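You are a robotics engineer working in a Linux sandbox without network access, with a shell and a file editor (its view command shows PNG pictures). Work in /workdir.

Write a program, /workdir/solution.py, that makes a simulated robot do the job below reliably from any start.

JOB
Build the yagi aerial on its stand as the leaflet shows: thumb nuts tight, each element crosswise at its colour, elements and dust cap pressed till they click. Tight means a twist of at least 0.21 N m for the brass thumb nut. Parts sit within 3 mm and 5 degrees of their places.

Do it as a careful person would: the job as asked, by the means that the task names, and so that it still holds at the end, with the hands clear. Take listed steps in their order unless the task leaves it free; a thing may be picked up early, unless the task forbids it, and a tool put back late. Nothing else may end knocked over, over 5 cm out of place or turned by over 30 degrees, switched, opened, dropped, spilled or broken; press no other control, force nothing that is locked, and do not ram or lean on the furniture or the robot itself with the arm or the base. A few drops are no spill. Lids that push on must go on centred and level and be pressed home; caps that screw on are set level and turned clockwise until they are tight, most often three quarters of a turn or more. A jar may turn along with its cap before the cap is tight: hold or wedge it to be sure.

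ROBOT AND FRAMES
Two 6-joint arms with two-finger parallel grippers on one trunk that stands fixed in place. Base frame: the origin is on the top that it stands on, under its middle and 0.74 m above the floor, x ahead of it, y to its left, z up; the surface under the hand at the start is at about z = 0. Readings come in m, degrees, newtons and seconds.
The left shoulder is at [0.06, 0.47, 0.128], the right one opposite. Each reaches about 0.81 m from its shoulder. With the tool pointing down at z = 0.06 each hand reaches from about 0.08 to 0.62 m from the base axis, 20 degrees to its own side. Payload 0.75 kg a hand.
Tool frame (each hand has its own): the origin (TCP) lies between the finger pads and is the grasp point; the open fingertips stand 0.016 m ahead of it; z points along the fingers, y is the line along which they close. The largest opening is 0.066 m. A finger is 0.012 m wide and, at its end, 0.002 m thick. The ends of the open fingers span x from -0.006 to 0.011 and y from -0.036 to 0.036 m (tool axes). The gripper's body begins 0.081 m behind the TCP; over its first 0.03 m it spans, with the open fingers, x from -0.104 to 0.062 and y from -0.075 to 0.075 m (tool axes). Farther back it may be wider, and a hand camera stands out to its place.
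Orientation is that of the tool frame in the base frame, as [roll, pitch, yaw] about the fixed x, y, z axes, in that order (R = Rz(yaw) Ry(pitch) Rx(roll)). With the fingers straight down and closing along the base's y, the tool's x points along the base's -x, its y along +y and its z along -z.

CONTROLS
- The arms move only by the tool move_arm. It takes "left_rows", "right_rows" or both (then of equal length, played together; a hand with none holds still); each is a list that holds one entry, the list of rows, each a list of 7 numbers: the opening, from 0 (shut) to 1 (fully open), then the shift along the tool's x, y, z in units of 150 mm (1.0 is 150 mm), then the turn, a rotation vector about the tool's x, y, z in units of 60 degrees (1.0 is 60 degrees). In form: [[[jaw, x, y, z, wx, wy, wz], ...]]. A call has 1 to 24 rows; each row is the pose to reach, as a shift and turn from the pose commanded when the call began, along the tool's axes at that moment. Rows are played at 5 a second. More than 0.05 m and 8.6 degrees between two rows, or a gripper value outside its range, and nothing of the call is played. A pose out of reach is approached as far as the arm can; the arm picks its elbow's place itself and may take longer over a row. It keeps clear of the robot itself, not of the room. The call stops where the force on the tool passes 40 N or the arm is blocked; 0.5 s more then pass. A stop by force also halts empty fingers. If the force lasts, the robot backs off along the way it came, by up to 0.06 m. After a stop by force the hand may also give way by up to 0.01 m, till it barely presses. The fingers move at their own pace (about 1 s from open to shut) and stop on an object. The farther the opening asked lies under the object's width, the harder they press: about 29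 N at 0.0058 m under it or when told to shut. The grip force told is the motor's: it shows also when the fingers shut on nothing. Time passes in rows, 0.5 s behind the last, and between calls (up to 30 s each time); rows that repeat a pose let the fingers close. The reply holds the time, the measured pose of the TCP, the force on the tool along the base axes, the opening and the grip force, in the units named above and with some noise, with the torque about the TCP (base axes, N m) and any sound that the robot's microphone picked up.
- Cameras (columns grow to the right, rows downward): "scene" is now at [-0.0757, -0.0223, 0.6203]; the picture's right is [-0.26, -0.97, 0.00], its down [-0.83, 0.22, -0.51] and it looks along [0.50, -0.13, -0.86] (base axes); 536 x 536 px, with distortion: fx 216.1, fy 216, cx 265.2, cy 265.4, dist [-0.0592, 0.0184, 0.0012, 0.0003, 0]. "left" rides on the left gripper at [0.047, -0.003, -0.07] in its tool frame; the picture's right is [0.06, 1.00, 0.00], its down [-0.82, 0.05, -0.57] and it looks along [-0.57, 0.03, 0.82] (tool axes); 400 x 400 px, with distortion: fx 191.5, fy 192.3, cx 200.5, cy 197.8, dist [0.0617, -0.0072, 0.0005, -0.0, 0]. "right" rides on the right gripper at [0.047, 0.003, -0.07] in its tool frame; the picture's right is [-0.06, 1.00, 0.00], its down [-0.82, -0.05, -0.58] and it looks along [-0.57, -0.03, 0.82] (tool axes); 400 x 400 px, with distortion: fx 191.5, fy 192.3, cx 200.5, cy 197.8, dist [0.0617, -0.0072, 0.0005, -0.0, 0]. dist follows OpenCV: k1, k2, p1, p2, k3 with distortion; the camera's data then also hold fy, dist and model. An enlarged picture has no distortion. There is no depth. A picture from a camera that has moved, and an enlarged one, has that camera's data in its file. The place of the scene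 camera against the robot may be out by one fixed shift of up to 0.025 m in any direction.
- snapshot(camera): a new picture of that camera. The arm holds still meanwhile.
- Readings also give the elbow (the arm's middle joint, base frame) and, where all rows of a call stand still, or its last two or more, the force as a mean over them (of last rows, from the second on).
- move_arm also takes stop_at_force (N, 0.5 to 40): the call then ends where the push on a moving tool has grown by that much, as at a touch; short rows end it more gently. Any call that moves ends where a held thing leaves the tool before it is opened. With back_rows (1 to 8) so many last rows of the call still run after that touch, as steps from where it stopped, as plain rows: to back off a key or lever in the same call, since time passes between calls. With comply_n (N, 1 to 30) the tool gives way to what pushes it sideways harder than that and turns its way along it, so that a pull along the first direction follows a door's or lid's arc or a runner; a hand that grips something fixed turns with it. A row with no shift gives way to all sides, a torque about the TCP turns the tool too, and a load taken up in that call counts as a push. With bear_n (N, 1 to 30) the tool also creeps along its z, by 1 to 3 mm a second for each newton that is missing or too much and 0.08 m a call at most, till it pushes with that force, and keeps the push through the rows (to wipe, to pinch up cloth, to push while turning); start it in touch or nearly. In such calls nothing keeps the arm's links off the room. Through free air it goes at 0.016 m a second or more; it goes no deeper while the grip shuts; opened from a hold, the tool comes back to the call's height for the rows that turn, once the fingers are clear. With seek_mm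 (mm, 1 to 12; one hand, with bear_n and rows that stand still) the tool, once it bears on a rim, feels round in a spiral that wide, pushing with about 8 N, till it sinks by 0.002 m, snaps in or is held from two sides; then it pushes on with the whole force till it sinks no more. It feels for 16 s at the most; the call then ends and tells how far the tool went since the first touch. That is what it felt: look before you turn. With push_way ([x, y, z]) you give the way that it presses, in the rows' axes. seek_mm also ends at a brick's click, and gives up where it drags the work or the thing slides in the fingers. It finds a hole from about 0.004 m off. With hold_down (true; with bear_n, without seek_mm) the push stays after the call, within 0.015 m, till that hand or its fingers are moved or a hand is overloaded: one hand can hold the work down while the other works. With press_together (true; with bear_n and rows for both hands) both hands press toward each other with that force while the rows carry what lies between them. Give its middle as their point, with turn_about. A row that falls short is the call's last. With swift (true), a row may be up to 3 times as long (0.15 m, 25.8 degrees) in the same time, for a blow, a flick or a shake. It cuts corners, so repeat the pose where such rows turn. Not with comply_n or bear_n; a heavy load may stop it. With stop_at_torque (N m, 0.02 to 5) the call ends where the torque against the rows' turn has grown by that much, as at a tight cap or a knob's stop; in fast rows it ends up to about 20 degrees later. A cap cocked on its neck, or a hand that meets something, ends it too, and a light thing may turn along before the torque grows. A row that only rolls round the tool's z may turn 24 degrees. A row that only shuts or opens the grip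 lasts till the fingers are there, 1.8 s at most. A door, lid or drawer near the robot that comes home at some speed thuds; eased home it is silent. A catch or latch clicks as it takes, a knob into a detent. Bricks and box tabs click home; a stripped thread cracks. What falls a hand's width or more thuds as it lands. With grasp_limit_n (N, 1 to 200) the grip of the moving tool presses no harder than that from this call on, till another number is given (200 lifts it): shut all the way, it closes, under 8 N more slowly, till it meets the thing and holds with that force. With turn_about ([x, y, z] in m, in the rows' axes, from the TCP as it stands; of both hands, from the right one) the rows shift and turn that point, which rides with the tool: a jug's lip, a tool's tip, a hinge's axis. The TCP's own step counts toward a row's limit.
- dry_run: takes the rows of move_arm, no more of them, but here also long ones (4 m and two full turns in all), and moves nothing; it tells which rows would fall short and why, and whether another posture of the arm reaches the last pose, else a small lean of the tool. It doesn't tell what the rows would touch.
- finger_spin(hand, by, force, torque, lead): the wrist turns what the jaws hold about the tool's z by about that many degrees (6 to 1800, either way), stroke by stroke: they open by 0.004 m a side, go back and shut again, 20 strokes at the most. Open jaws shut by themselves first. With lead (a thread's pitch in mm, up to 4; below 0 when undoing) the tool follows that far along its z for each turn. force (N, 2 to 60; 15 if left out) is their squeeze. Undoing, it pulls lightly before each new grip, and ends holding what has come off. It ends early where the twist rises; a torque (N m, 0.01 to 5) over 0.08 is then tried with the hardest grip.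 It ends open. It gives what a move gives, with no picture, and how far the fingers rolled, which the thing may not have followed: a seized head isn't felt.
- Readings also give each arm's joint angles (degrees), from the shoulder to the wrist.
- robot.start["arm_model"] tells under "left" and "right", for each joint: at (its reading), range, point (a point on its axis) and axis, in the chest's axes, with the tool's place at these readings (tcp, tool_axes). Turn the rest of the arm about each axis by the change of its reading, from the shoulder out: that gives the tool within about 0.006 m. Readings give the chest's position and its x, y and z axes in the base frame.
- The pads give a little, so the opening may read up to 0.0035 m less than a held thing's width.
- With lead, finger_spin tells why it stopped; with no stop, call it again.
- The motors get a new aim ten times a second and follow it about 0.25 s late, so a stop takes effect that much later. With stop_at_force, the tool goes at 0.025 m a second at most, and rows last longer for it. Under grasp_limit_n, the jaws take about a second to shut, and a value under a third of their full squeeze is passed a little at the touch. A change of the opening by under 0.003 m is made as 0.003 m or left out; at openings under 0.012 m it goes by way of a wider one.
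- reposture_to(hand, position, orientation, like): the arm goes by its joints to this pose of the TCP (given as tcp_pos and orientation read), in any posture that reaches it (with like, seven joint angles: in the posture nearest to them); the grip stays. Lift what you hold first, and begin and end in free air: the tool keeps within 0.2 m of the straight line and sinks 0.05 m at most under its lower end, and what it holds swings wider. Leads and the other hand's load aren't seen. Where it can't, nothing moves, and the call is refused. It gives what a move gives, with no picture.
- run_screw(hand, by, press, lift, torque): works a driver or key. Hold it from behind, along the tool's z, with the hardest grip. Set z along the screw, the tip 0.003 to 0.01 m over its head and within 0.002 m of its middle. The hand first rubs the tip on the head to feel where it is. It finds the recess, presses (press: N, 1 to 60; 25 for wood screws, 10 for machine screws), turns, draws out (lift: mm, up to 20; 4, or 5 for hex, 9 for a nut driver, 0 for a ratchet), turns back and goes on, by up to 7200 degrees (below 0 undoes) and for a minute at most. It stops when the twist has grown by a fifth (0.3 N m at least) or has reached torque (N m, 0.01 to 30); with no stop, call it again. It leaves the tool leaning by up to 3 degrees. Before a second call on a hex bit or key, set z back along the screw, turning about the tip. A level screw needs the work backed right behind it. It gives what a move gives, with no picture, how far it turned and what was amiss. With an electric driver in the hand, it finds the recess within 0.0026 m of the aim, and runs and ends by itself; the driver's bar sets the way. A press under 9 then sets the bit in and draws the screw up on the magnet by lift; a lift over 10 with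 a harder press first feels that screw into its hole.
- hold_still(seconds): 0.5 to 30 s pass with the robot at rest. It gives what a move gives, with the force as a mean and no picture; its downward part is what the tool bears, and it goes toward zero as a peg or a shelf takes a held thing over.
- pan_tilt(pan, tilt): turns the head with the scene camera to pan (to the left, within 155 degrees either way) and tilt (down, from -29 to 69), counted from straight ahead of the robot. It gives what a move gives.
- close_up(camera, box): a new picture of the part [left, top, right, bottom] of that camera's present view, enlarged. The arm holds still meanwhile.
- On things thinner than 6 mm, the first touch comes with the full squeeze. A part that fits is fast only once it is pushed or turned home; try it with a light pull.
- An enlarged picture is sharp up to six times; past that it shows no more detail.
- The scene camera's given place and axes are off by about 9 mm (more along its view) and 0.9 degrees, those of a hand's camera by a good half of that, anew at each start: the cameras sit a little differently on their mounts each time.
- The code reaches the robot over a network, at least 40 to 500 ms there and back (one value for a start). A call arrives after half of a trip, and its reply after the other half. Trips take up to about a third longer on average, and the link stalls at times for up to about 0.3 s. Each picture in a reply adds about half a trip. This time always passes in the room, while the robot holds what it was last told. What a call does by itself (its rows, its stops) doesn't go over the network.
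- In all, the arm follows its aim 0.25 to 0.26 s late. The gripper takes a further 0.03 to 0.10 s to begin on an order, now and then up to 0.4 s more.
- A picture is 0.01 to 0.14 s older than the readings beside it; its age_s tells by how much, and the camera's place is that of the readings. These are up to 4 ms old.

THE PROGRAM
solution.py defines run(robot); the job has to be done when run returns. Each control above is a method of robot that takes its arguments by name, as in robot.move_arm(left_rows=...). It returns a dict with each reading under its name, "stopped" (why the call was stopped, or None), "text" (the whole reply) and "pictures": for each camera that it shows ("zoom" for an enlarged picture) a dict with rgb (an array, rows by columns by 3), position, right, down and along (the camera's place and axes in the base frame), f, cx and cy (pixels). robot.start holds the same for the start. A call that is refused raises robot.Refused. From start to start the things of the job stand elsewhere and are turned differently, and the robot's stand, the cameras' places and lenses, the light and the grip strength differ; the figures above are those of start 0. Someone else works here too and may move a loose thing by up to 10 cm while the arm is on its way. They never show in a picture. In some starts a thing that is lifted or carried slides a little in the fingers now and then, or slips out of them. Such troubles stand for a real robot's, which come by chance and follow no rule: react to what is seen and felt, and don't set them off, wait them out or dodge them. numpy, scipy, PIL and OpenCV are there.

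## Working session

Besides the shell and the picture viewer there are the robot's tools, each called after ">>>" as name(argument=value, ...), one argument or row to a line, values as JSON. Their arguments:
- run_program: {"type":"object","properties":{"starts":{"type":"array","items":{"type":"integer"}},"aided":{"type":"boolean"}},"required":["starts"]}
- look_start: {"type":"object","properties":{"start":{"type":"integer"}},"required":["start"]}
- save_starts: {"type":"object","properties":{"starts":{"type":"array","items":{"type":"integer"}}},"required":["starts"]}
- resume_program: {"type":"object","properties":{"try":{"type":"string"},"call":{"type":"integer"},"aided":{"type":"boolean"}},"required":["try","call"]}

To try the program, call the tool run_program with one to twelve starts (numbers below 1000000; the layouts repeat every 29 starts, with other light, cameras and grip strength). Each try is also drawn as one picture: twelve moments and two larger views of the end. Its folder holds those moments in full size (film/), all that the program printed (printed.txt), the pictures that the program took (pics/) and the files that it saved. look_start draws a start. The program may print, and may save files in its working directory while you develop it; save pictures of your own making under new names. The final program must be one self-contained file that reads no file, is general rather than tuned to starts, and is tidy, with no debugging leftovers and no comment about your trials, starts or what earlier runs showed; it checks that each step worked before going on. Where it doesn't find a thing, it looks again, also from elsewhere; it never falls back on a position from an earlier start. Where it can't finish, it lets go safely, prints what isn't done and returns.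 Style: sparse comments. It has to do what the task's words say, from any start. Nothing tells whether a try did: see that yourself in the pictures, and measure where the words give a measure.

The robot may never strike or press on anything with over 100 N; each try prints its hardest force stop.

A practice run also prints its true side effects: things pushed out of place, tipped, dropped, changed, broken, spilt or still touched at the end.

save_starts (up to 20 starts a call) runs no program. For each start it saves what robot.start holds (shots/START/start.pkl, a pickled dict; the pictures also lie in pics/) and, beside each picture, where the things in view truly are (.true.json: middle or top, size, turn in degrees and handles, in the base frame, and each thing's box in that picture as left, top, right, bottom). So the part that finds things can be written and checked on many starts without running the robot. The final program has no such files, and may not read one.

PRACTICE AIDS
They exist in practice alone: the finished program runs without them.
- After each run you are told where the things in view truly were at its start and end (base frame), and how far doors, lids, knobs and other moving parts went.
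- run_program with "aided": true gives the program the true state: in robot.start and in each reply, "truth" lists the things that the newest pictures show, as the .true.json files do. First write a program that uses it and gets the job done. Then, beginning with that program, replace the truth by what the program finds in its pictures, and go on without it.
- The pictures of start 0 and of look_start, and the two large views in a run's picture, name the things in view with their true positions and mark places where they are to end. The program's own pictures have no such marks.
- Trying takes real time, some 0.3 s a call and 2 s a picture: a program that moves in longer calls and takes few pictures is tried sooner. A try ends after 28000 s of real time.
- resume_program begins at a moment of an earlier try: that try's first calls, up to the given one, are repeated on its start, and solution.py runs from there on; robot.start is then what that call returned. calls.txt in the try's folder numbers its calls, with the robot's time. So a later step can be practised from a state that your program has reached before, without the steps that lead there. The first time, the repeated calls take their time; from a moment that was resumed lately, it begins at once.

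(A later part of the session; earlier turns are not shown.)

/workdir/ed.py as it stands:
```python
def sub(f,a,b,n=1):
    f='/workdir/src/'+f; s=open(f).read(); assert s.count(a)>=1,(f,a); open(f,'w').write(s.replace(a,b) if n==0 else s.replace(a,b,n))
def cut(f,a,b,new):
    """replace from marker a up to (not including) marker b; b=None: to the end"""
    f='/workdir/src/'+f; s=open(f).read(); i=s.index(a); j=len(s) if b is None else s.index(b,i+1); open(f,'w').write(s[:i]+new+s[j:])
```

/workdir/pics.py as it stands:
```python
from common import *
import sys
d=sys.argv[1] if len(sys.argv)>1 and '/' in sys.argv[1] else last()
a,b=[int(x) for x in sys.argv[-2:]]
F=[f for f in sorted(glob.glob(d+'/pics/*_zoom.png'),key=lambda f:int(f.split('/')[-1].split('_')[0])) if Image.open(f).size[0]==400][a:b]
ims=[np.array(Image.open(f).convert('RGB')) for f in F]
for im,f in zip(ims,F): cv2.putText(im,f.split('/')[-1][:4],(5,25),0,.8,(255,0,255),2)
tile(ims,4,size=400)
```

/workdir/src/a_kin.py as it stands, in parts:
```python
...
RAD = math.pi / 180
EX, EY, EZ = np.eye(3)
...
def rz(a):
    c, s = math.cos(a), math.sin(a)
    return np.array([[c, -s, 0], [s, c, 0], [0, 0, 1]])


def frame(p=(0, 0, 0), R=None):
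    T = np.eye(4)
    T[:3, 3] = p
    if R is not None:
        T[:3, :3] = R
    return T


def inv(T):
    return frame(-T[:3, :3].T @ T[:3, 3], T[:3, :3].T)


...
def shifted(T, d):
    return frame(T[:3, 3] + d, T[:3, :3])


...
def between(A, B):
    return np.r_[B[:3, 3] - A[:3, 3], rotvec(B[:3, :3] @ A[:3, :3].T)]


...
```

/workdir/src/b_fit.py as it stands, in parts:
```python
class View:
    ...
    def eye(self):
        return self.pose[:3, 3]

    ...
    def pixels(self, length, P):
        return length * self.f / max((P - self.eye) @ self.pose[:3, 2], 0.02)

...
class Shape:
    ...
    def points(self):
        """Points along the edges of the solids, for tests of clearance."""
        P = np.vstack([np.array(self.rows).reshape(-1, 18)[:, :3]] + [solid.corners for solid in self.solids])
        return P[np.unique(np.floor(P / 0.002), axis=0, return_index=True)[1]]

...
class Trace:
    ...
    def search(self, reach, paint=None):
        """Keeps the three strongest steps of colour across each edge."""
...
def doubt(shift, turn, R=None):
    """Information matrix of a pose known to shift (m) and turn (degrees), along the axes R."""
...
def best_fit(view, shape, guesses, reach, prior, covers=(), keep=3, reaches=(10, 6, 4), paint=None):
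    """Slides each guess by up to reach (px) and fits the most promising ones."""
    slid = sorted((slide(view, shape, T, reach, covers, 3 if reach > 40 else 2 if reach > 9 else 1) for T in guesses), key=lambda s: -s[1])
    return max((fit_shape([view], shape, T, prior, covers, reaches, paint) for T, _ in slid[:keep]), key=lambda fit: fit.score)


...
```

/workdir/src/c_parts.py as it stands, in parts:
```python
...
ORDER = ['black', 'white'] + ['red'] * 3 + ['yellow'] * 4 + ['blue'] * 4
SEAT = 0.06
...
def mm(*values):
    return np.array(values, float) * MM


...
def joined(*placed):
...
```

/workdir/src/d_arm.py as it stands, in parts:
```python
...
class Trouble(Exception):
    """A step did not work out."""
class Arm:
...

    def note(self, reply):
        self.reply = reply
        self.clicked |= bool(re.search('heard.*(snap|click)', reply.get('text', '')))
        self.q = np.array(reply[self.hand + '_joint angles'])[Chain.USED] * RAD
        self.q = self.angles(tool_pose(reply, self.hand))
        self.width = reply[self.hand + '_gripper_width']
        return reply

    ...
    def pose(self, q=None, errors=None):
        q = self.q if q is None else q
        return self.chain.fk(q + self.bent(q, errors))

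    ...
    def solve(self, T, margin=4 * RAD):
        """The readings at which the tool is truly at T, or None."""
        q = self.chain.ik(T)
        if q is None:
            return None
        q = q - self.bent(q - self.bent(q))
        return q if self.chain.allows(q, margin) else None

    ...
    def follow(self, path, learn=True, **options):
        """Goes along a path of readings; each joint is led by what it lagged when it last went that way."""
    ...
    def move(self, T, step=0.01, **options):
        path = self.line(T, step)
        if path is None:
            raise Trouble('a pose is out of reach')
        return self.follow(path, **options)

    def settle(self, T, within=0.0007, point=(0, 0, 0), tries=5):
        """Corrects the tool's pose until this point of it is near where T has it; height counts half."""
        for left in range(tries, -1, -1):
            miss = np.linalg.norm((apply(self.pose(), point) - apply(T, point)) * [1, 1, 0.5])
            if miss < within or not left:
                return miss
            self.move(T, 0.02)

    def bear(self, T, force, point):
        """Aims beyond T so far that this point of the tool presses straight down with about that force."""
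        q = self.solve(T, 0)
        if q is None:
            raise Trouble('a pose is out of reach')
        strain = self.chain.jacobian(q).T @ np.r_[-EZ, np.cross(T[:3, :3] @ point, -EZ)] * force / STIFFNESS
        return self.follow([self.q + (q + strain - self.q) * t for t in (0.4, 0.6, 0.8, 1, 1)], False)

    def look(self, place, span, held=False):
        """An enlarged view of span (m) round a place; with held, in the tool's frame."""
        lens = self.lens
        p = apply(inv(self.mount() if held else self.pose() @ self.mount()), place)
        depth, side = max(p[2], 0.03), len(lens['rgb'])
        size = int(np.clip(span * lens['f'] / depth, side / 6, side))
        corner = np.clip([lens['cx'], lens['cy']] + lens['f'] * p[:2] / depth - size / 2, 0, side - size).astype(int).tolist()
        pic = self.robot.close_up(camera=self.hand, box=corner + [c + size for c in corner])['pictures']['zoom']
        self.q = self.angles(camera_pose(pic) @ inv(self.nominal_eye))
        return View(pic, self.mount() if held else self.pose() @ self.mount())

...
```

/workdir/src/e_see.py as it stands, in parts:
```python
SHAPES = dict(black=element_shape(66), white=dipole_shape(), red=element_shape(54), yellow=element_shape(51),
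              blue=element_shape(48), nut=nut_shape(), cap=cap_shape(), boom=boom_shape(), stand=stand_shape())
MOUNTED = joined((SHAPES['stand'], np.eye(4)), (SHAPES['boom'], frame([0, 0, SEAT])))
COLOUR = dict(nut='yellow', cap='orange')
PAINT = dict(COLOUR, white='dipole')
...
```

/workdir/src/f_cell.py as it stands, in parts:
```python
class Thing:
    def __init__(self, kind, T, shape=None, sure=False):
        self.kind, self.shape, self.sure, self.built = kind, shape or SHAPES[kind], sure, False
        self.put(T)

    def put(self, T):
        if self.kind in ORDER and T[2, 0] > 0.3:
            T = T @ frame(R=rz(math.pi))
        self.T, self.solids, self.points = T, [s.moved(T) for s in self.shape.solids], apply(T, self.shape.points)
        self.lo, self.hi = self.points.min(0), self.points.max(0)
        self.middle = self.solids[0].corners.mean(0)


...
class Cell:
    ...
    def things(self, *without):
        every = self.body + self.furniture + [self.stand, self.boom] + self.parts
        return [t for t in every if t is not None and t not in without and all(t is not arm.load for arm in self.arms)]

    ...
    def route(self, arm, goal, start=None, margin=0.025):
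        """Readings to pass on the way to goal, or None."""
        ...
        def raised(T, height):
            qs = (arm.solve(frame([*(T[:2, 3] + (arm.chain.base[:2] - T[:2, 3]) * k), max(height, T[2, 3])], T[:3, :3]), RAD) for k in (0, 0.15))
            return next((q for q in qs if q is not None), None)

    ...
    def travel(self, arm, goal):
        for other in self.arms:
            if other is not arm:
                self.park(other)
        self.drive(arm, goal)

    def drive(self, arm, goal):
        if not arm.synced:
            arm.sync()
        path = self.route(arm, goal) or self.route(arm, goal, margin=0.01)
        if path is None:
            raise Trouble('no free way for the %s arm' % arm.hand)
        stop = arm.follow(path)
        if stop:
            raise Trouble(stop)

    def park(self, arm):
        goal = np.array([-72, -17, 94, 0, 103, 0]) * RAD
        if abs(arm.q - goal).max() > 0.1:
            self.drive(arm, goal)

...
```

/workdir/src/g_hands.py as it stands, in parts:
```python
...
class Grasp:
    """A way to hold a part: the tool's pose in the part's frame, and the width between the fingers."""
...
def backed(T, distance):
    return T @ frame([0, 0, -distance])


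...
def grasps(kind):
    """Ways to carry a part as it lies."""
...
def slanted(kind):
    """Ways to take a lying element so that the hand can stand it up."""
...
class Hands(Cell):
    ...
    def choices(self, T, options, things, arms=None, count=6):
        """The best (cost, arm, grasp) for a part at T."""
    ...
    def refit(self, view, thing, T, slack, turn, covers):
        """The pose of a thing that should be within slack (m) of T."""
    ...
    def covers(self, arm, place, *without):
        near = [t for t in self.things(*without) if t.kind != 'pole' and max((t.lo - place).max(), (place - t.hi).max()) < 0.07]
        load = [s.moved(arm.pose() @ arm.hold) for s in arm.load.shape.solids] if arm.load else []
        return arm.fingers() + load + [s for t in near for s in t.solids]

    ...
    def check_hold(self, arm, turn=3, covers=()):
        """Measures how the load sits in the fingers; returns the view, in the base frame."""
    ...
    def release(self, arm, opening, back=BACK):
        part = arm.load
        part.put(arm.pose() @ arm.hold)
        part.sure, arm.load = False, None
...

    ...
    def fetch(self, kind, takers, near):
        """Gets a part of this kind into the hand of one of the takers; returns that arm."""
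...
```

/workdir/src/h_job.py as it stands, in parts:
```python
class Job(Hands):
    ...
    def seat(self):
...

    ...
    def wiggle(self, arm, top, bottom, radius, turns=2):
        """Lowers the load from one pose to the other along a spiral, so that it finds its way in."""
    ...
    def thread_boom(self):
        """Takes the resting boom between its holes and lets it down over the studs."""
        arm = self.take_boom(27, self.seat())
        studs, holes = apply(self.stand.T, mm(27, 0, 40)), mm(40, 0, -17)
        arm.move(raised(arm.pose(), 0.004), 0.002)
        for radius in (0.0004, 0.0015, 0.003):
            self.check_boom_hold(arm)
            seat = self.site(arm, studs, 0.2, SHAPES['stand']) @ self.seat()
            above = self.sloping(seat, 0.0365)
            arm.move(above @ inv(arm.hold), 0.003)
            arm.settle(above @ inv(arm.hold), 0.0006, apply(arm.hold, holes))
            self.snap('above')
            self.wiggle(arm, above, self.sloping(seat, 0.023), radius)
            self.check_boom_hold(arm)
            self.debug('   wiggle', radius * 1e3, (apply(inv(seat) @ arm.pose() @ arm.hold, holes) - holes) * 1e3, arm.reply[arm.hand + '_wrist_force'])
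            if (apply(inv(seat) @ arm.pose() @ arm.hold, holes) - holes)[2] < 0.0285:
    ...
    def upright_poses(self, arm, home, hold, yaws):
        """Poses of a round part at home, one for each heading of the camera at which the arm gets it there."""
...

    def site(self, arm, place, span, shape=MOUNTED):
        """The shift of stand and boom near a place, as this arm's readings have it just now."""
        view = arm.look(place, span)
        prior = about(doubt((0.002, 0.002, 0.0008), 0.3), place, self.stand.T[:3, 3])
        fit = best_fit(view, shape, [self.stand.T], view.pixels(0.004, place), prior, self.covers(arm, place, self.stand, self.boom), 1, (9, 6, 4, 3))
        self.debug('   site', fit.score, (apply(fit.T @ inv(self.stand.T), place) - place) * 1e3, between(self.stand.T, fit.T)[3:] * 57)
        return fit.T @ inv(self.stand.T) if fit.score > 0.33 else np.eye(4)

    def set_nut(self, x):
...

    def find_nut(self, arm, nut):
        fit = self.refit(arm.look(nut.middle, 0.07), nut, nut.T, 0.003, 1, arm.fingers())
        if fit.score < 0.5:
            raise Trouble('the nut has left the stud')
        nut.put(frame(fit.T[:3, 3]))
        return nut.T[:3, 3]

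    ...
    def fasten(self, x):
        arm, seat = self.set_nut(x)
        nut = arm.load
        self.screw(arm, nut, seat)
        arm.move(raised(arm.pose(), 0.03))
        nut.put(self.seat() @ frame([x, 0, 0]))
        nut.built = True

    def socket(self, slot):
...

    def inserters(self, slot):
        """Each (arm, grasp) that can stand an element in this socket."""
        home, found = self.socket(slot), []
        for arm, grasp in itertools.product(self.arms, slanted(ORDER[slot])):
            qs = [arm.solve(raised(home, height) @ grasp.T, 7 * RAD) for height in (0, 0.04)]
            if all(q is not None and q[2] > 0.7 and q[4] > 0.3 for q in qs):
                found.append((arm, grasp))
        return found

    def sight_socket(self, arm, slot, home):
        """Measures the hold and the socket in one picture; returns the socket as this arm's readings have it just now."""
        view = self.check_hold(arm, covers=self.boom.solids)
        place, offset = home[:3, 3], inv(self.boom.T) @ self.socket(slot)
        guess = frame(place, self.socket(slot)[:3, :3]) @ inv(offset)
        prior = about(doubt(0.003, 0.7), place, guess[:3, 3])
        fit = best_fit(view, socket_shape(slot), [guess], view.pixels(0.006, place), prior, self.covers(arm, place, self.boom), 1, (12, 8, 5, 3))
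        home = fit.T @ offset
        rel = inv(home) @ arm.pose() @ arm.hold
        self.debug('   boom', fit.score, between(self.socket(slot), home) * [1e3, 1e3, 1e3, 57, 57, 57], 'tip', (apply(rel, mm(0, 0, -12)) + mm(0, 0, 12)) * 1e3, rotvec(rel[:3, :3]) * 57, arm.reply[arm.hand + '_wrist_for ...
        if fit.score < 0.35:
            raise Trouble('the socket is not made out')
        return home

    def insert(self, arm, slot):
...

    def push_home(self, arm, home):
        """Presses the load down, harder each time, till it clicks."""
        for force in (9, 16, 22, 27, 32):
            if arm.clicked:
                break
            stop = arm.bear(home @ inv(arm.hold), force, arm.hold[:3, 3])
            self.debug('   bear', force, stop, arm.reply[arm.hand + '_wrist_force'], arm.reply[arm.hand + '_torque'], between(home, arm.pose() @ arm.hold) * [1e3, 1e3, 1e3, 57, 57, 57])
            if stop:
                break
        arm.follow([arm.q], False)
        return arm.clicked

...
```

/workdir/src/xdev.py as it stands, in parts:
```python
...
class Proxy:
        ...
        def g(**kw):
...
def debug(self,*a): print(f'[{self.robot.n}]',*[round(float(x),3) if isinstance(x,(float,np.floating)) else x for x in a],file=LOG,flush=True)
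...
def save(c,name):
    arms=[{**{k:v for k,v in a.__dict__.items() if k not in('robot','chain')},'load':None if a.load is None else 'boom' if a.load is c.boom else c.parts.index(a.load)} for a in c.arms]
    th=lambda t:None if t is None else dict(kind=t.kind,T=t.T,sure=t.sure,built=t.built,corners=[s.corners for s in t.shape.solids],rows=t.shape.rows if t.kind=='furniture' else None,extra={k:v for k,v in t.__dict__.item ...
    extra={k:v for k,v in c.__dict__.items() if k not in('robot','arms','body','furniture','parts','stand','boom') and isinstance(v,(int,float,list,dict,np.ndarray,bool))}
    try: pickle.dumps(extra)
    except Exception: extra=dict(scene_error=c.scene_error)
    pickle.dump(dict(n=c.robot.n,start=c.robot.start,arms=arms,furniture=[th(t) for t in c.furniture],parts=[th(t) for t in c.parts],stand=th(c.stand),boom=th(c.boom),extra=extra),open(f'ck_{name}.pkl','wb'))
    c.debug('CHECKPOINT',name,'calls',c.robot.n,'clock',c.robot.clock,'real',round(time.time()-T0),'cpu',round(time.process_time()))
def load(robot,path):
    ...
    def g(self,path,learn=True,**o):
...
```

>>> resume_program(
  try="029_start1",
  call=462,
  aided=true,
)

```text
start 1: the program crashed; ended at 862 s after 86 calls; force stops 1, the hardest at 42 N; side effects: yagi director2 is still touched; picture: runs/030_start1/film.png
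truly, at the start (base frame, m): aerial boom middle [0.378, 0.154, 0.01], turned -93.0 degrees; brass thumb nut middle [0.59, 0.279, 0.008], turned -62.0 degrees; brass thumb nut middle [0.498, 0.361, 0.008], turned -172.0 degrees; black reflector middle [0.158, 0.598, 0.006], turned -76.0 degrees; white dipole middle [0.162, 0.323, 0.008], turned -70.0 degrees; red director middle [0.208, 0.415, 0.006], turned 176.0 degrees; red director middle [0.234, 0.693, 0.006], turned 52.0 degrees; red director middle [0.32, -0.168, 0.009], turned 89.0 degrees; yellow director middle [0.47, 0.429, 0.006], turned 30.0 degrees; yellow director middle [0.166, 0.137, 0.006], turned -71.0 degrees; yellow director middle [0.366, -0.38, 0.006], turned 125.0 degrees; yellow director middle [0.208, -0.182, 0.006], turned -28.0 degrees; blue director middle [0.371, 0.616, 0.006], turned -164.0 degrees; blue director middle [0.395, -0.193, 0.006], turned 93.0 degrees; blue director middle [0.195, -0.432, 0.006], turned 70.0 degrees; blue director middle [0.401, -0.291, 0.006], turned 29.0 degrees
truly, at the end (base frame, m): aerial boom middle [0.291, 0.1, 0.05], turned -90.0 degrees; brass thumb nut middle [0.29, 0.273, 0.068], turned 114.0 degrees; brass thumb nut middle [0.29, 0.328, 0.068], turned -147.0 degrees; black reflector middle [0.291, 0.228, 0.065], turned -90.0 degrees; white dipole middle [0.291, 0.198, 0.07], turned -89.0 degrees; red director middle [0.291, 0.168, 0.065], turned -89.0 degrees; red director middle [0.29, 0.108, 0.067], turned -90.0 degrees; red director middle [0.291, 0.138, 0.065], turned 91.0 degrees; yellow director middle [0.47, 0.429, 0.006], turned 30.0 degrees; yellow director middle [0.166, 0.137, 0.006], turned -71.0 degrees; yellow director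 middle [0.366, -0.38, 0.006], turned 125.0 degrees; yellow director middle [0.208, -0.182, 0.006], turned -28.0 degrees; blue director middle [0.371, 0.616, 0.006], turned -164.0 degrees; blue director middle [0.395, -0.193, 0.006], turned 93.0 degrees; blue director middle [0.195, -0.432, 0.006], turned 70.0 degrees; blue director middle [0.401, -0.291, 0.006], turned 29.0 degrees
Traceback (most recent call last):
  File "solution.py", line 1975, in run
    c.mount_element(slot); save(c,f'e{slot}')
    ~~~~~~~~~~~~~~~^^^^^^
  File "solution.py", line 1917, in mount_element
    self.sight_socket(arm, slot, home)
    ~~~~~~~~~~~~~~~~~^^^^^^^^^^^^^^^^^
  File "solution.py", line 1867, in sight_socket
    view = self.check_hold(arm, covers=self.boom.solids)
  File "solution.py", line 1569, in check_hold
    raise Trouble('the %s part has slipped' % part.kind)
<run_path>.Trouble: the red part has slipped
```

```bash
cd /workdir && cat runs/030_start1/log.txt | cut -c1-230; python3 pics.py -12 1000
```

```text
[469] fetch red [ 328.18 -165.04   10.06] cost 0.76
[471] pick red right score 0.683 shift [-0.04  0.13  1.92  6.28 -4.13 -1.39] low 3.094
[473] pick red right score 0.733 shift [-0.14 -0.4  -0.02  1.08  0.16 -0.67] low 2.96
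[476]    at [-0.04 -0.55  0.35  0.04 -0.03  0.19] None
[477]    width 16.9 18.0
[479]    hold red 0.725 [ 0.1   0.02 -0.53  0.13  0.87 -0.01]
[481]    hold red 0.795 [ 0.22  0.14  2.83 -0.28 -2.71  0.42]
[481]    boom 0.738 [-3.14 -1.17  4.83  0.37  0.13  0.35] tip [ 3.93 -1.2  23.48] [ 0.5  -1.84 -0.21] [0.1, 0.2, 3.6]
[483]    hold red 0.793 [ 0.04  0.01  0.   -0.08 -0.19 -0.08]
[483]    boom 0.778 [-3.1  -1.4   5.17  0.19  0.13  0.37] tip [ 2.22 -0.02 21.99] [-0.4  -0.52  0.07] [-0.8, -1.1, -5.3]
[488]    settle 0.51
[489]    low [-0.3   0.74  9.53]
[491]    hold red 0.722 [-0.79 -0.01  0.47  0.14 -2.9   0.14]
[491]    boom 0.77 [-2.71 -1.44  4.97  0.18  0.12  0.29] tip [-0.28  0.32  3.49] [-0.72 -2.11  0.71] [4.9, 11.1, 7.0]
[492]    bear 9 None [-2.2, -0.9, 11.1] [0.37, 0.0, -0.15] [-0.86 -2.    0.7  -0.73 -1.81  1.22]
   SAY 493 heard: snap
[493]    bear 16 None [1.8, 17.3, 15.9] [0.74, -0.05, -0.37] [-0.81 -3.09  0.14 -1.36 -2.64  1.64]
[495]    hold red 0.737 [-1.12  0.38  0.21 -0.79 -1.32  0.54]
[495]    boom 0.823 [-2.82 -1.42  5.07  0.22  0.07  0.19] tip [-0.   -0.05  0.05] [-0.77 -0.5   1.1 ] [0.7, 7.5, 21.7]
[497] CHECKPOINT e3 calls 497 clock 770.6 real 228 cpu 2
[501] fetch red [245.23 689.27   6.46] cost 9
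[501] restage red left width 0.018 open 0.032 from [245.23 689.27   6.46] to [405. 130.   6.]
[503] pick red left score 0.691 shift [-0.65 -0.07  0.15 -1.15  1.1   0.14] low 0.626
[505] pick red left score 0.763 shift [-0.36 -0.31 -0.03  0.04  0.12  0.01] low 0.62
[509]    at [-0.83  0.1  -0.38 -0.    0.16  0.07] None
[510]    width 16.9 18.0
[512]    hold red 0.866 [ 0.01  0.98  0.24 -0.04 -0.78 -0.18]
[514]    hold red 0.87 [ 0.2   0.05  1.52 -0.05  2.4   0.16]
[518] fetch red [405.  119.5   6. ] cost 0.836
[522] pick red right score 0.718 shift [-3.7   0.81  5.78 -1.6  -0.08  0.76] low 5.773
[524] pick red right score 0.724 shift [-0.07  0.4  -0.16 -0.52 -0.38 -0.38] low 5.554
[529]    at [-0.05 -1.17 -2.35 -0.43  0.13 -0.28] None
[530]    width 16.9 18.0
[532]    hold red 0.745 [-0.9   0.84 -0.83  0.18 -0.32 -0.13]
[535]    hold red 0.802 [ 0.35  0.04 -0.37  0.06  1.85  0.04]
[535]    boom 0.771 [-2.72 -1.    4.22  0.16 -0.04  0.2 ] tip [ 1.  -0.8 32.8] [-0.25  1.94  0.14] [1.0, 1.4, 4.3]
[537]    hold red 0.764 [ 0.1   0.03 -0.17 -0.06  0.32 -0.04]
[537]    boom 0.754 [-2.77 -1.16  4.54  0.2   0.16  0.44] tip [ 1.27 -0.36 20.98] [-0.27  0.74 -0.18] [0.5, 1.4, 2.8]
[538]    settle 0.221
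[539]    low [-0.47 -0.05 10.1 ]
[541]    hold red 0.769 [-0.63  0.05  0.66 -0.16 -1.95 -0.02]
[541]    boom 0.787 [-2.52 -1.3   4.76  0.23  0.16  0.36] tip [-0.11  0.25  4.49] [-1.11 -1.07  0.83] [1.1, 8.9, 6.8]
[542]    bear 9 None [2.1, 7.2, 14.9] [0.28, -0.07, -0.21] [-0.72 -2.86  0.55 -0.52 -1.98  0.93]
[543]    bear 16 None [2.1, 13.2, 18.7] [0.52, 0.12, -0.28] [-0.71 -3.15  0.2  -1.43 -3.26  1.68]
[544]    bear 22 None [4.3, 22.2, 23.3] [0.61, -0.09, -0.45] [-0.68 -3.94 -0.53 -1.9  -4.44  2.59]
[545]    bear 27 None [5.9, 25.0, 28.8] [0.68, 0.2, -0.52] [-0.21 -5.49 -2.26 -2.73 -5.63  3.41]
[546]    bear 32 stopped in row 5 (right hand): the force on the tool passed its limit at 42 N (the readings are from after the stop); the commanded pose is now the measured one [-0.7, -3.2, 0.6] [-0.11, 0.12, -0.03] [  1.02 -10.3
[548]    hold red 0.423 [-10.45  -0.19  -0.16  -0.65 -17.81   0.5 ]
```

View /workdir/v/a.png

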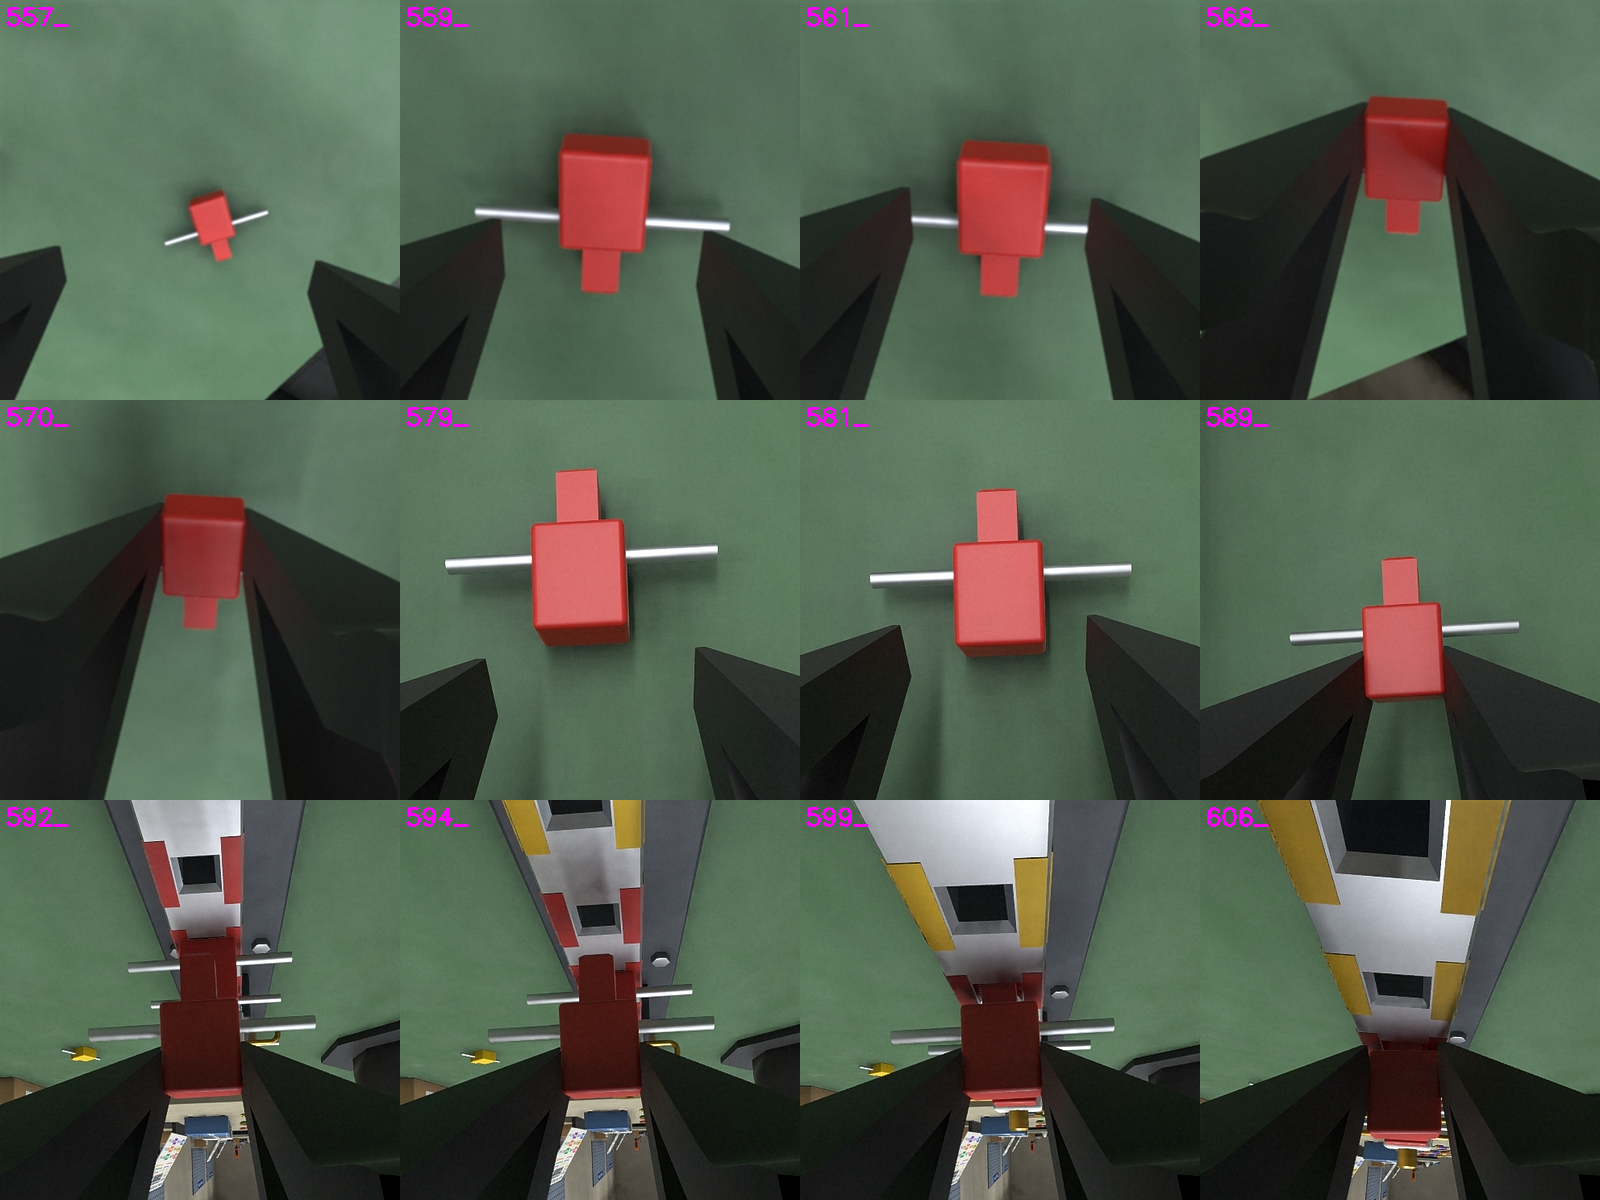

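```bash
cd /workdir && cat > t.py <<'EOF'
from ed import *
sub('e_see.py',"MOUNTED = joined((SHAPES['stand'], np.eye(4)), (SHAPES['boom'], frame([0, 0, SEAT])))\n","")
sub('d_arm.py',"""        self.reply = reply
        self.clicked |= bool(re.search('heard.*(snap|click)', reply.get('text', '')))
""","""        self.reply = self.listen(reply)
""")
sub('d_arm.py',"    def note(self, reply):","""    def listen(self, reply):
        self.clicked |= bool(re.search('heard.*(snap|click)', reply.get('text', '')))
        return reply

    def note(self, reply):""")
sub('d_arm.py',"pic = self.robot.close_up(camera=self.hand, box=corner + [c + size for c in corner])['pictures']['zoom']","pic = self.listen(self.robot.close_up(camera=self.hand, box=corner + [c + size for c in corner]))['pictures']['zoom']")
sub('f_cell.py',"""        path = self.route(arm, goal) or self.route(arm, goal, margin=0.01)
        if path is None:""","""        path = goal is not None and (self.route(arm, goal) or self.route(arm, goal, margin=0.01))
        if not path:""")
cut('h_job.py','    def site(','    def find_nut','''    def site(self, arm, place, span, marks):
        """The shift of the fixed things marks near a place, as this arm's readings have it just now."""
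        view, shape = arm.look(place, span), joined(*((t.shape, shifted(t.T, -place)) for t in marks))
        fit = best_fit(view, shape, [frame(place)], view.pixels(0.006, place), doubt((0.003, 0.003, 0.002), 0.3), self.covers(arm, place, *marks), 1, (9, 6, 4, 3))
        self.debug('   site', fit.score, between(frame(place), fit.T) * [1e3, 1e3, 1e3, 57, 57, 57])
        if fit.score < 0.3:
            raise Trouble('the aerial is not made out')
        return fit.T @ frame(-place)

    def takers(self, kind, home):
        """Each (arm, grasp) that can bring a part of this kind to home."""
        if kind in COLOUR:
            vertical = [g for g in grasps(kind) if g.cost == 0]
            return [(arm, g) for arm in self.arms if self.upright_poses(arm, home, inv(vertical[0].T), range(0, 360, 90)) for g in vertical]
        found = []
        for arm, grasp in itertools.product(self.arms, slanted(kind)):
            qs = [arm.solve(raised(home, height) @ grasp.T, 7 * RAD) for height in (0, 0.04)]
            if all(q is not None and q[2] > 0.7 and q[4] > 0.3 for q in qs):
                found.append((arm, grasp))
        return found

    def set_over(self, kind, home, top, span, marks):
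        """Brings a round part down over the pin that stands top high on home."""
        arm = self.fetch(kind, self.takers(kind, home), home[:3, 3])
        T = self.upright_poses(arm, home, arm.hold, range(0, 360, 15))[0]
        self.travel(arm, arm.solve(shifted(T, (T @ inv(arm.hold))[:3, 0] * 0.028 + EZ * (top + 0.016)) @ inv(arm.hold), 0))
        self.check_hold(arm)
        T = self.site(arm, home[:3, 3], span, marks) @ T
        arm.move(raised(T, top + 0.012) @ inv(arm.hold))
        for radius in (0.0005, 0.0015, 0.0025):
            arm.move(raised(T, top + 0.004) @ inv(arm.hold), 0.004)
            arm.settle(raised(T, top + 0.004) @ inv(arm.hold), 0.0006, arm.hold[:3, 3])
            self.wiggle(arm, raised(T, top + 0.002), raised(T, top - 0.007), radius)
            self.check_hold(arm)
            self.debug('   set', between(T, arm.pose() @ arm.hold) * [1e3, 1e3, 1e3, 57, 57, 57], arm.reply[arm.hand + '_wrist_force'])
            if (inv(T) @ arm.pose() @ arm.hold)[2, 3] < top - 0.0023:
                return arm, T
        raise Trouble('the %s does not go on' % kind)

''')
sub('h_job.py',"self.site(arm, studs, 0.2, SHAPES['stand'])","self.site(arm, studs, 0.2, [self.stand])")
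sub('h_job.py',"arm, seat = self.set_nut(x)","arm, seat = self.set_over('nut', self.seat() @ frame([x, 0, 0]), 0.0123, 0.16, [self.stand, self.boom])")
cut('h_job.py','    def inserters','    def sight_socket','')
cut('h_job.py','    def push_home',None,'''    def push(self, arm, T, point, forces):
        """Presses this point of the tool down toward where T has it, harder each time, till it clicks."""
        for force in forces:
            if arm.clicked or arm.bear(T, force, point):
                break
            self.debug('   bear', force, arm.reply[arm.hand + '_wrist_force'], arm.reply[arm.hand + '_torque'], between(T, arm.pose()) * [1e3, 1e3, 1e3, 57, 57, 57])
        arm.follow([arm.q], False)

    def leave(self, arm, seen, home):
        """Pushes the load, which stands in its place, as hard as the grip allows, and lets go."""
        part = arm.load
        self.push(arm, seen @ inv(arm.hold), arm.hold[:3, 3], (9, 15))
        self.release(arm, arm.width + 0.011, 0.03)
        part.put(home)
        part.built, part.clicked = True, arm.clicked
        return part

    def press(self, part):
        """Presses a part that stands in its place with the shut fingertips till it clicks."""
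        top, tip = EZ * part.shape.points[:, 2].max(), mm(3.2, 0, 16)
        pokes = [Grasp(top, -EZ, rz(a * RAD) @ EY, 0, abs(a) / 180) for a in (0, 90, -90, 180)]
        for _, arm, poke in self.choices(part.T, pokes, self.things(part), count=3):
            if part.clicked:
                break
            arm.jaw, arm.clicked = 0.6, False
            self.travel(arm, arm.solve(backed(part.T @ poke.T, 0.025), 0))
            fit = self.refit(arm.look(part.middle, 0.09), part, raised(part.T, 0.003), 0.004, 1.5, self.covers(arm, part.middle, part))
            self.debug('press', part.kind, arm.hand, fit.score, between(part.T, fit.T) * [1e3, 1e3, 1e3, 57, 57, 57])
            if fit.score < 0.45:
                continue
            goal, arm.jaw = frame(fit.T[:3, 3], part.T[:3, :3]) @ poke.T, 0.0
            arm.move(backed(goal, 0.007), 0.004)
            arm.settle(backed(goal, 0.007), 0.001, tip)
            arm.move(goal, 0.003, learn=False)
            self.push(arm, raised(goal, -0.003), tip, (10, 17, 23, 28, 33))
            arm.move(backed(goal, 0.03))
            part.clicked = arm.clicked
        if not part.clicked:
            raise Trouble('the %s part does not click' % part.kind)

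    def mount_element(self, slot):
        home = self.socket(slot)
        arm = self.fetch(ORDER[slot], self.takers(ORDER[slot], home), home[:3, 3])
        arm.clicked = False
        self.press(self.leave(arm, self.insert(arm, slot), home))

    def mount_cap(self):
        home = raised(self.socket(1), 0.021)
        marks = [t for t in self.parts if t.built and t.kind in ORDER and np.linalg.norm(t.middle - home[:3, 3]) < 0.045]
        for arm in self.arms:
            arm.clicked = False
        self.press(self.leave(*self.set_over('cap', home, 0.01, 0.11, marks), home))
''')
sub('f_cell.py',"self.kind, self.shape, self.sure, self.built = kind, shape or SHAPES[kind], sure, False","self.kind, self.shape, self.sure = kind, shape or SHAPES[kind], sure\n        self.built = self.clicked = False")
sub('xdev.py',"if k in('slot','home')","if k in('slot','home','clicked')")
EOF
python3 t.py && cat > src/x6.py <<'EOF'
def run(robot):
    c=load(Proxy(robot),'/workdir/runs/030_start1/ck_e3.pkl')
    for slot in range(4,13):
        c.mount_element(slot); save(c,f'e{slot}')
    c.mount_cap(); save(c,'cap')
    for a in c.arms: c.park(a)
EOF
./build.sh x6; grep -n "^49[6-8]" runs/030_start1/calls.txt | cut -c1-150; head -3 runs/030_start1/calls.txt
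```

```text
496:496 769.1 s move_arm
497:497 770.6 s move_arm
498:498 776.5 s move_arm
1 0.9 s reposture_to
2 2.1 s move_arm
3 3.1 s reposture_to
```

>>> resume_program(
  try="030_start1",
  call=497,
  aided=true,
)

```text
start 1: the program crashed; ended at 907 s after 70 calls; force stops 0; side effects: none; picture: runs/031_start1/film.png
truly, at the start (base frame, m): aerial boom middle [0.378, 0.154, 0.01], turned -93.0 degrees; brass thumb nut middle [0.59, 0.279, 0.008], turned -62.0 degrees; brass thumb nut middle [0.498, 0.361, 0.008], turned -172.0 degrees; black reflector middle [0.158, 0.598, 0.006], turned -76.0 degrees; white dipole middle [0.162, 0.323, 0.008], turned -70.0 degrees; red director middle [0.208, 0.415, 0.006], turned 176.0 degrees; red director middle [0.234, 0.693, 0.006], turned 52.0 degrees; red director middle [0.32, -0.168, 0.009], turned 89.0 degrees; yellow director middle [0.47, 0.429, 0.006], turned 30.0 degrees; yellow director middle [0.166, 0.137, 0.006], turned -71.0 degrees; yellow director middle [0.366, -0.38, 0.006], turned 125.0 degrees; yellow director middle [0.208, -0.182, 0.006], turned -28.0 degrees; blue director middle [0.371, 0.616, 0.006], turned -164.0 degrees; blue director middle [0.395, -0.193, 0.006], turned 93.0 degrees; blue director middle [0.195, -0.432, 0.006], turned 70.0 degrees; blue director middle [0.401, -0.291, 0.006], turned 29.0 degrees
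truly, at the end (base frame, m): aerial boom middle [0.291, 0.1, 0.05], turned -90.0 degrees; brass thumb nut middle [0.29, 0.273, 0.068], turned 114.0 degrees; brass thumb nut middle [0.29, 0.328, 0.068], turned -147.0 degrees; black reflector middle [0.291, 0.228, 0.065], turned -90.0 degrees; white dipole middle [0.291, 0.198, 0.07], turned -89.0 degrees; red director middle [0.291, 0.168, 0.065], turned -89.0 degrees; red director middle [0.291, 0.108, 0.065], turned -89.0 degrees; red director middle [0.291, 0.138, 0.065], turned 90.0 degrees; yellow director middle [0.47, 0.429, 0.006], turned 30.0 degrees; yellow director middle [0.206, 0.001, 0.006], turned 31.0 degrees; yellow director middle [0.366, -0.38, 0.006], turned 125.0 degrees; yellow director middle [0.208, -0.182, 0.006], turned -28.0 degrees; blue director middle [0.371, 0.616, 0.006], turned -164.0 degrees; blue director middle [0.395, -0.193, 0.006], turned 93.0 degrees; blue director middle [0.195, -0.432, 0.006], turned 70.0 degrees; blue director middle [0.401, -0.291, 0.006], turned 29.0 degrees
Traceback (most recent call last):
  File "solution.py", line 2007, in run
    c.mount_element(slot); save(c,f'e{slot}')
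    ~~~~~~~~~~~~~~~^^^^^^
  File "solution.py", line 1946, in mount_element
    arm = self.fetch(ORDER[slot], self.takers(ORDER[slot], home), home[:3, 3])
  File "solution.py", line 1640, in fetch
    self.pick(arm, part, grasp)
    ~~~~~~~~~^^^^^^^^^^^^^^^^^^
  File "solution.py", line 1532, in pick
    self.travel(arm, arm.solve(backed(part.T @ grasp.T, BACK), 0))
    ~~~~~~~~~~~^^^^^^^^^^^^^^^^^^^^^^^^^^^^^^^^^^^^^^^^^^^^^^^^^^^
  File "solution.py", line 1167, in travel
    self.drive(arm, goal)
    ~~~~~~~~~~^^^^^^^^^^^
  File "solution.py", line 1174, in drive
    raise Trouble('no free way for the %s arm' % arm.hand)
<run_path>.Trouble: no free way for the right arm
```

```bash
cd /workdir && cat runs/031_start1/log.txt | cut -c1-230; python3 pics.py -16 1000
```

```text
[501] fetch red [245.37 689.37   6.64] cost 9
[501] restage red left width 0.018 open 0.032 from [245.37 689.37   6.64] to [405. 130.   6.]
[503] pick red left score 0.686 shift [-0.7  -0.36 -0.1  -1.49  0.62  0.02] low 0.554
[505] pick red left score 0.759 shift [-0.12  0.04  0.13  0.08  0.23 -0.02] low 0.718
[508]    at [ 0.07  0.51  0.65 -0.02  0.    0.01] None
[509]    width 16.9 18.0
[511]    hold red 0.86 [ 0.53  0.38  0.64 -0.09 -0.93  0.25]
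[513]    hold red 0.867 [ 0.09  0.02 -0.1   0.02  0.72 -0.2 ]
[517] fetch red [405.  119.5   6. ] cost 0.836
[521] pick red right score 0.73 shift [-3.68  1.61  6.12 -1.41 -0.42  0.42] low 6.061
[523] pick red right score 0.731 shift [-0.16  0.32 -0.47 -0.67 -0.19 -0.21] low 5.563
[525]    at [-0.33  0.12  0.03  0.24 -0.01 -0.14] None
[526]    width 16.9 18.0
[528]    hold red 0.704 [-0.68  0.19 -0.51  0.29 -0.32 -0.29]
[531]    hold red 0.809 [ 0.35  0.03 -0.46 -0.12  1.71 -0.  ]
[531]    boom 0.766 [-2.69 -0.87  4.45  0.31  0.08  0.25] tip [ 0.17 -0.66 29.7 ] [-0.05  2.51  0.18] [1.8, 1.5, 3.9]
[533]    hold red 0.8 [ 0.06  0.05 -0.1   0.18  0.55  0.1 ]
[533]    boom 0.748 [-2.73 -1.31  4.8   0.18  0.14  0.43] tip [ 0.88 -1.06 21.83] [-0.16  0.62 -0.28] [0.1, 0.4, 4.5]
[537]    settle 0.297
[538]    low [0.25 0.66 9.8 ]
[540]    hold red 0.757 [-0.65 -0.04  0.51  0.02 -2.22 -0.15]
[540]    boom 0.746 [-2.38 -1.07  4.49  0.19  0.13  0.34] tip [-0.28  0.24  4.14] [-1.28 -1.27  1.06] [3.3, 9.2, 5.6]
[541]    bear 9 [-3.7, -7.5, 12.3] [0.25, 0.0, -0.26] [-0.97 -1.07  0.88 -0.75 -1.84  1.68]
[542]    bear 15 [4.9, 14.9, 21.9] [0.38, 0.37, 0.03] [-1.46 -1.87  0.49 -1.19 -2.72  2.1 ]
   SAY 543 heard: snap
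[545] CHECKPOINT e4 calls 545 clock 856.6 real 107 cpu 2
[550] fetch yellow [170.36 145.93   6.77] cost 9
[550] restage yellow left width 0.018 open 0.032 from [170.36 145.93   6.77] to [213.66   5.     6.  ]
[552] pick yellow left score 0.689 shift [ 0.17 -0.28  1.68  0.7  -6.08 -0.92] low 1.879
[554] pick yellow left score 0.78 shift [ 0.01 -0.1  -0.22 -0.03 -1.99  0.46] low 1.509
[556]    at [-0.18  0.39  0.02 -0.07 -0.05  0.14] None
[557]    width 16.9 18.0
[559]    hold yellow 0.848 [-0.25  0.64  0.    0.09  0.05 -0.2 ]
[561]    hold yellow 0.86 [-0.01  0.06 -0.07 -0.1  -0.56  0.16]
[565] fetch yellow [204.57  -0.25   6.  ] cost 0.973
```

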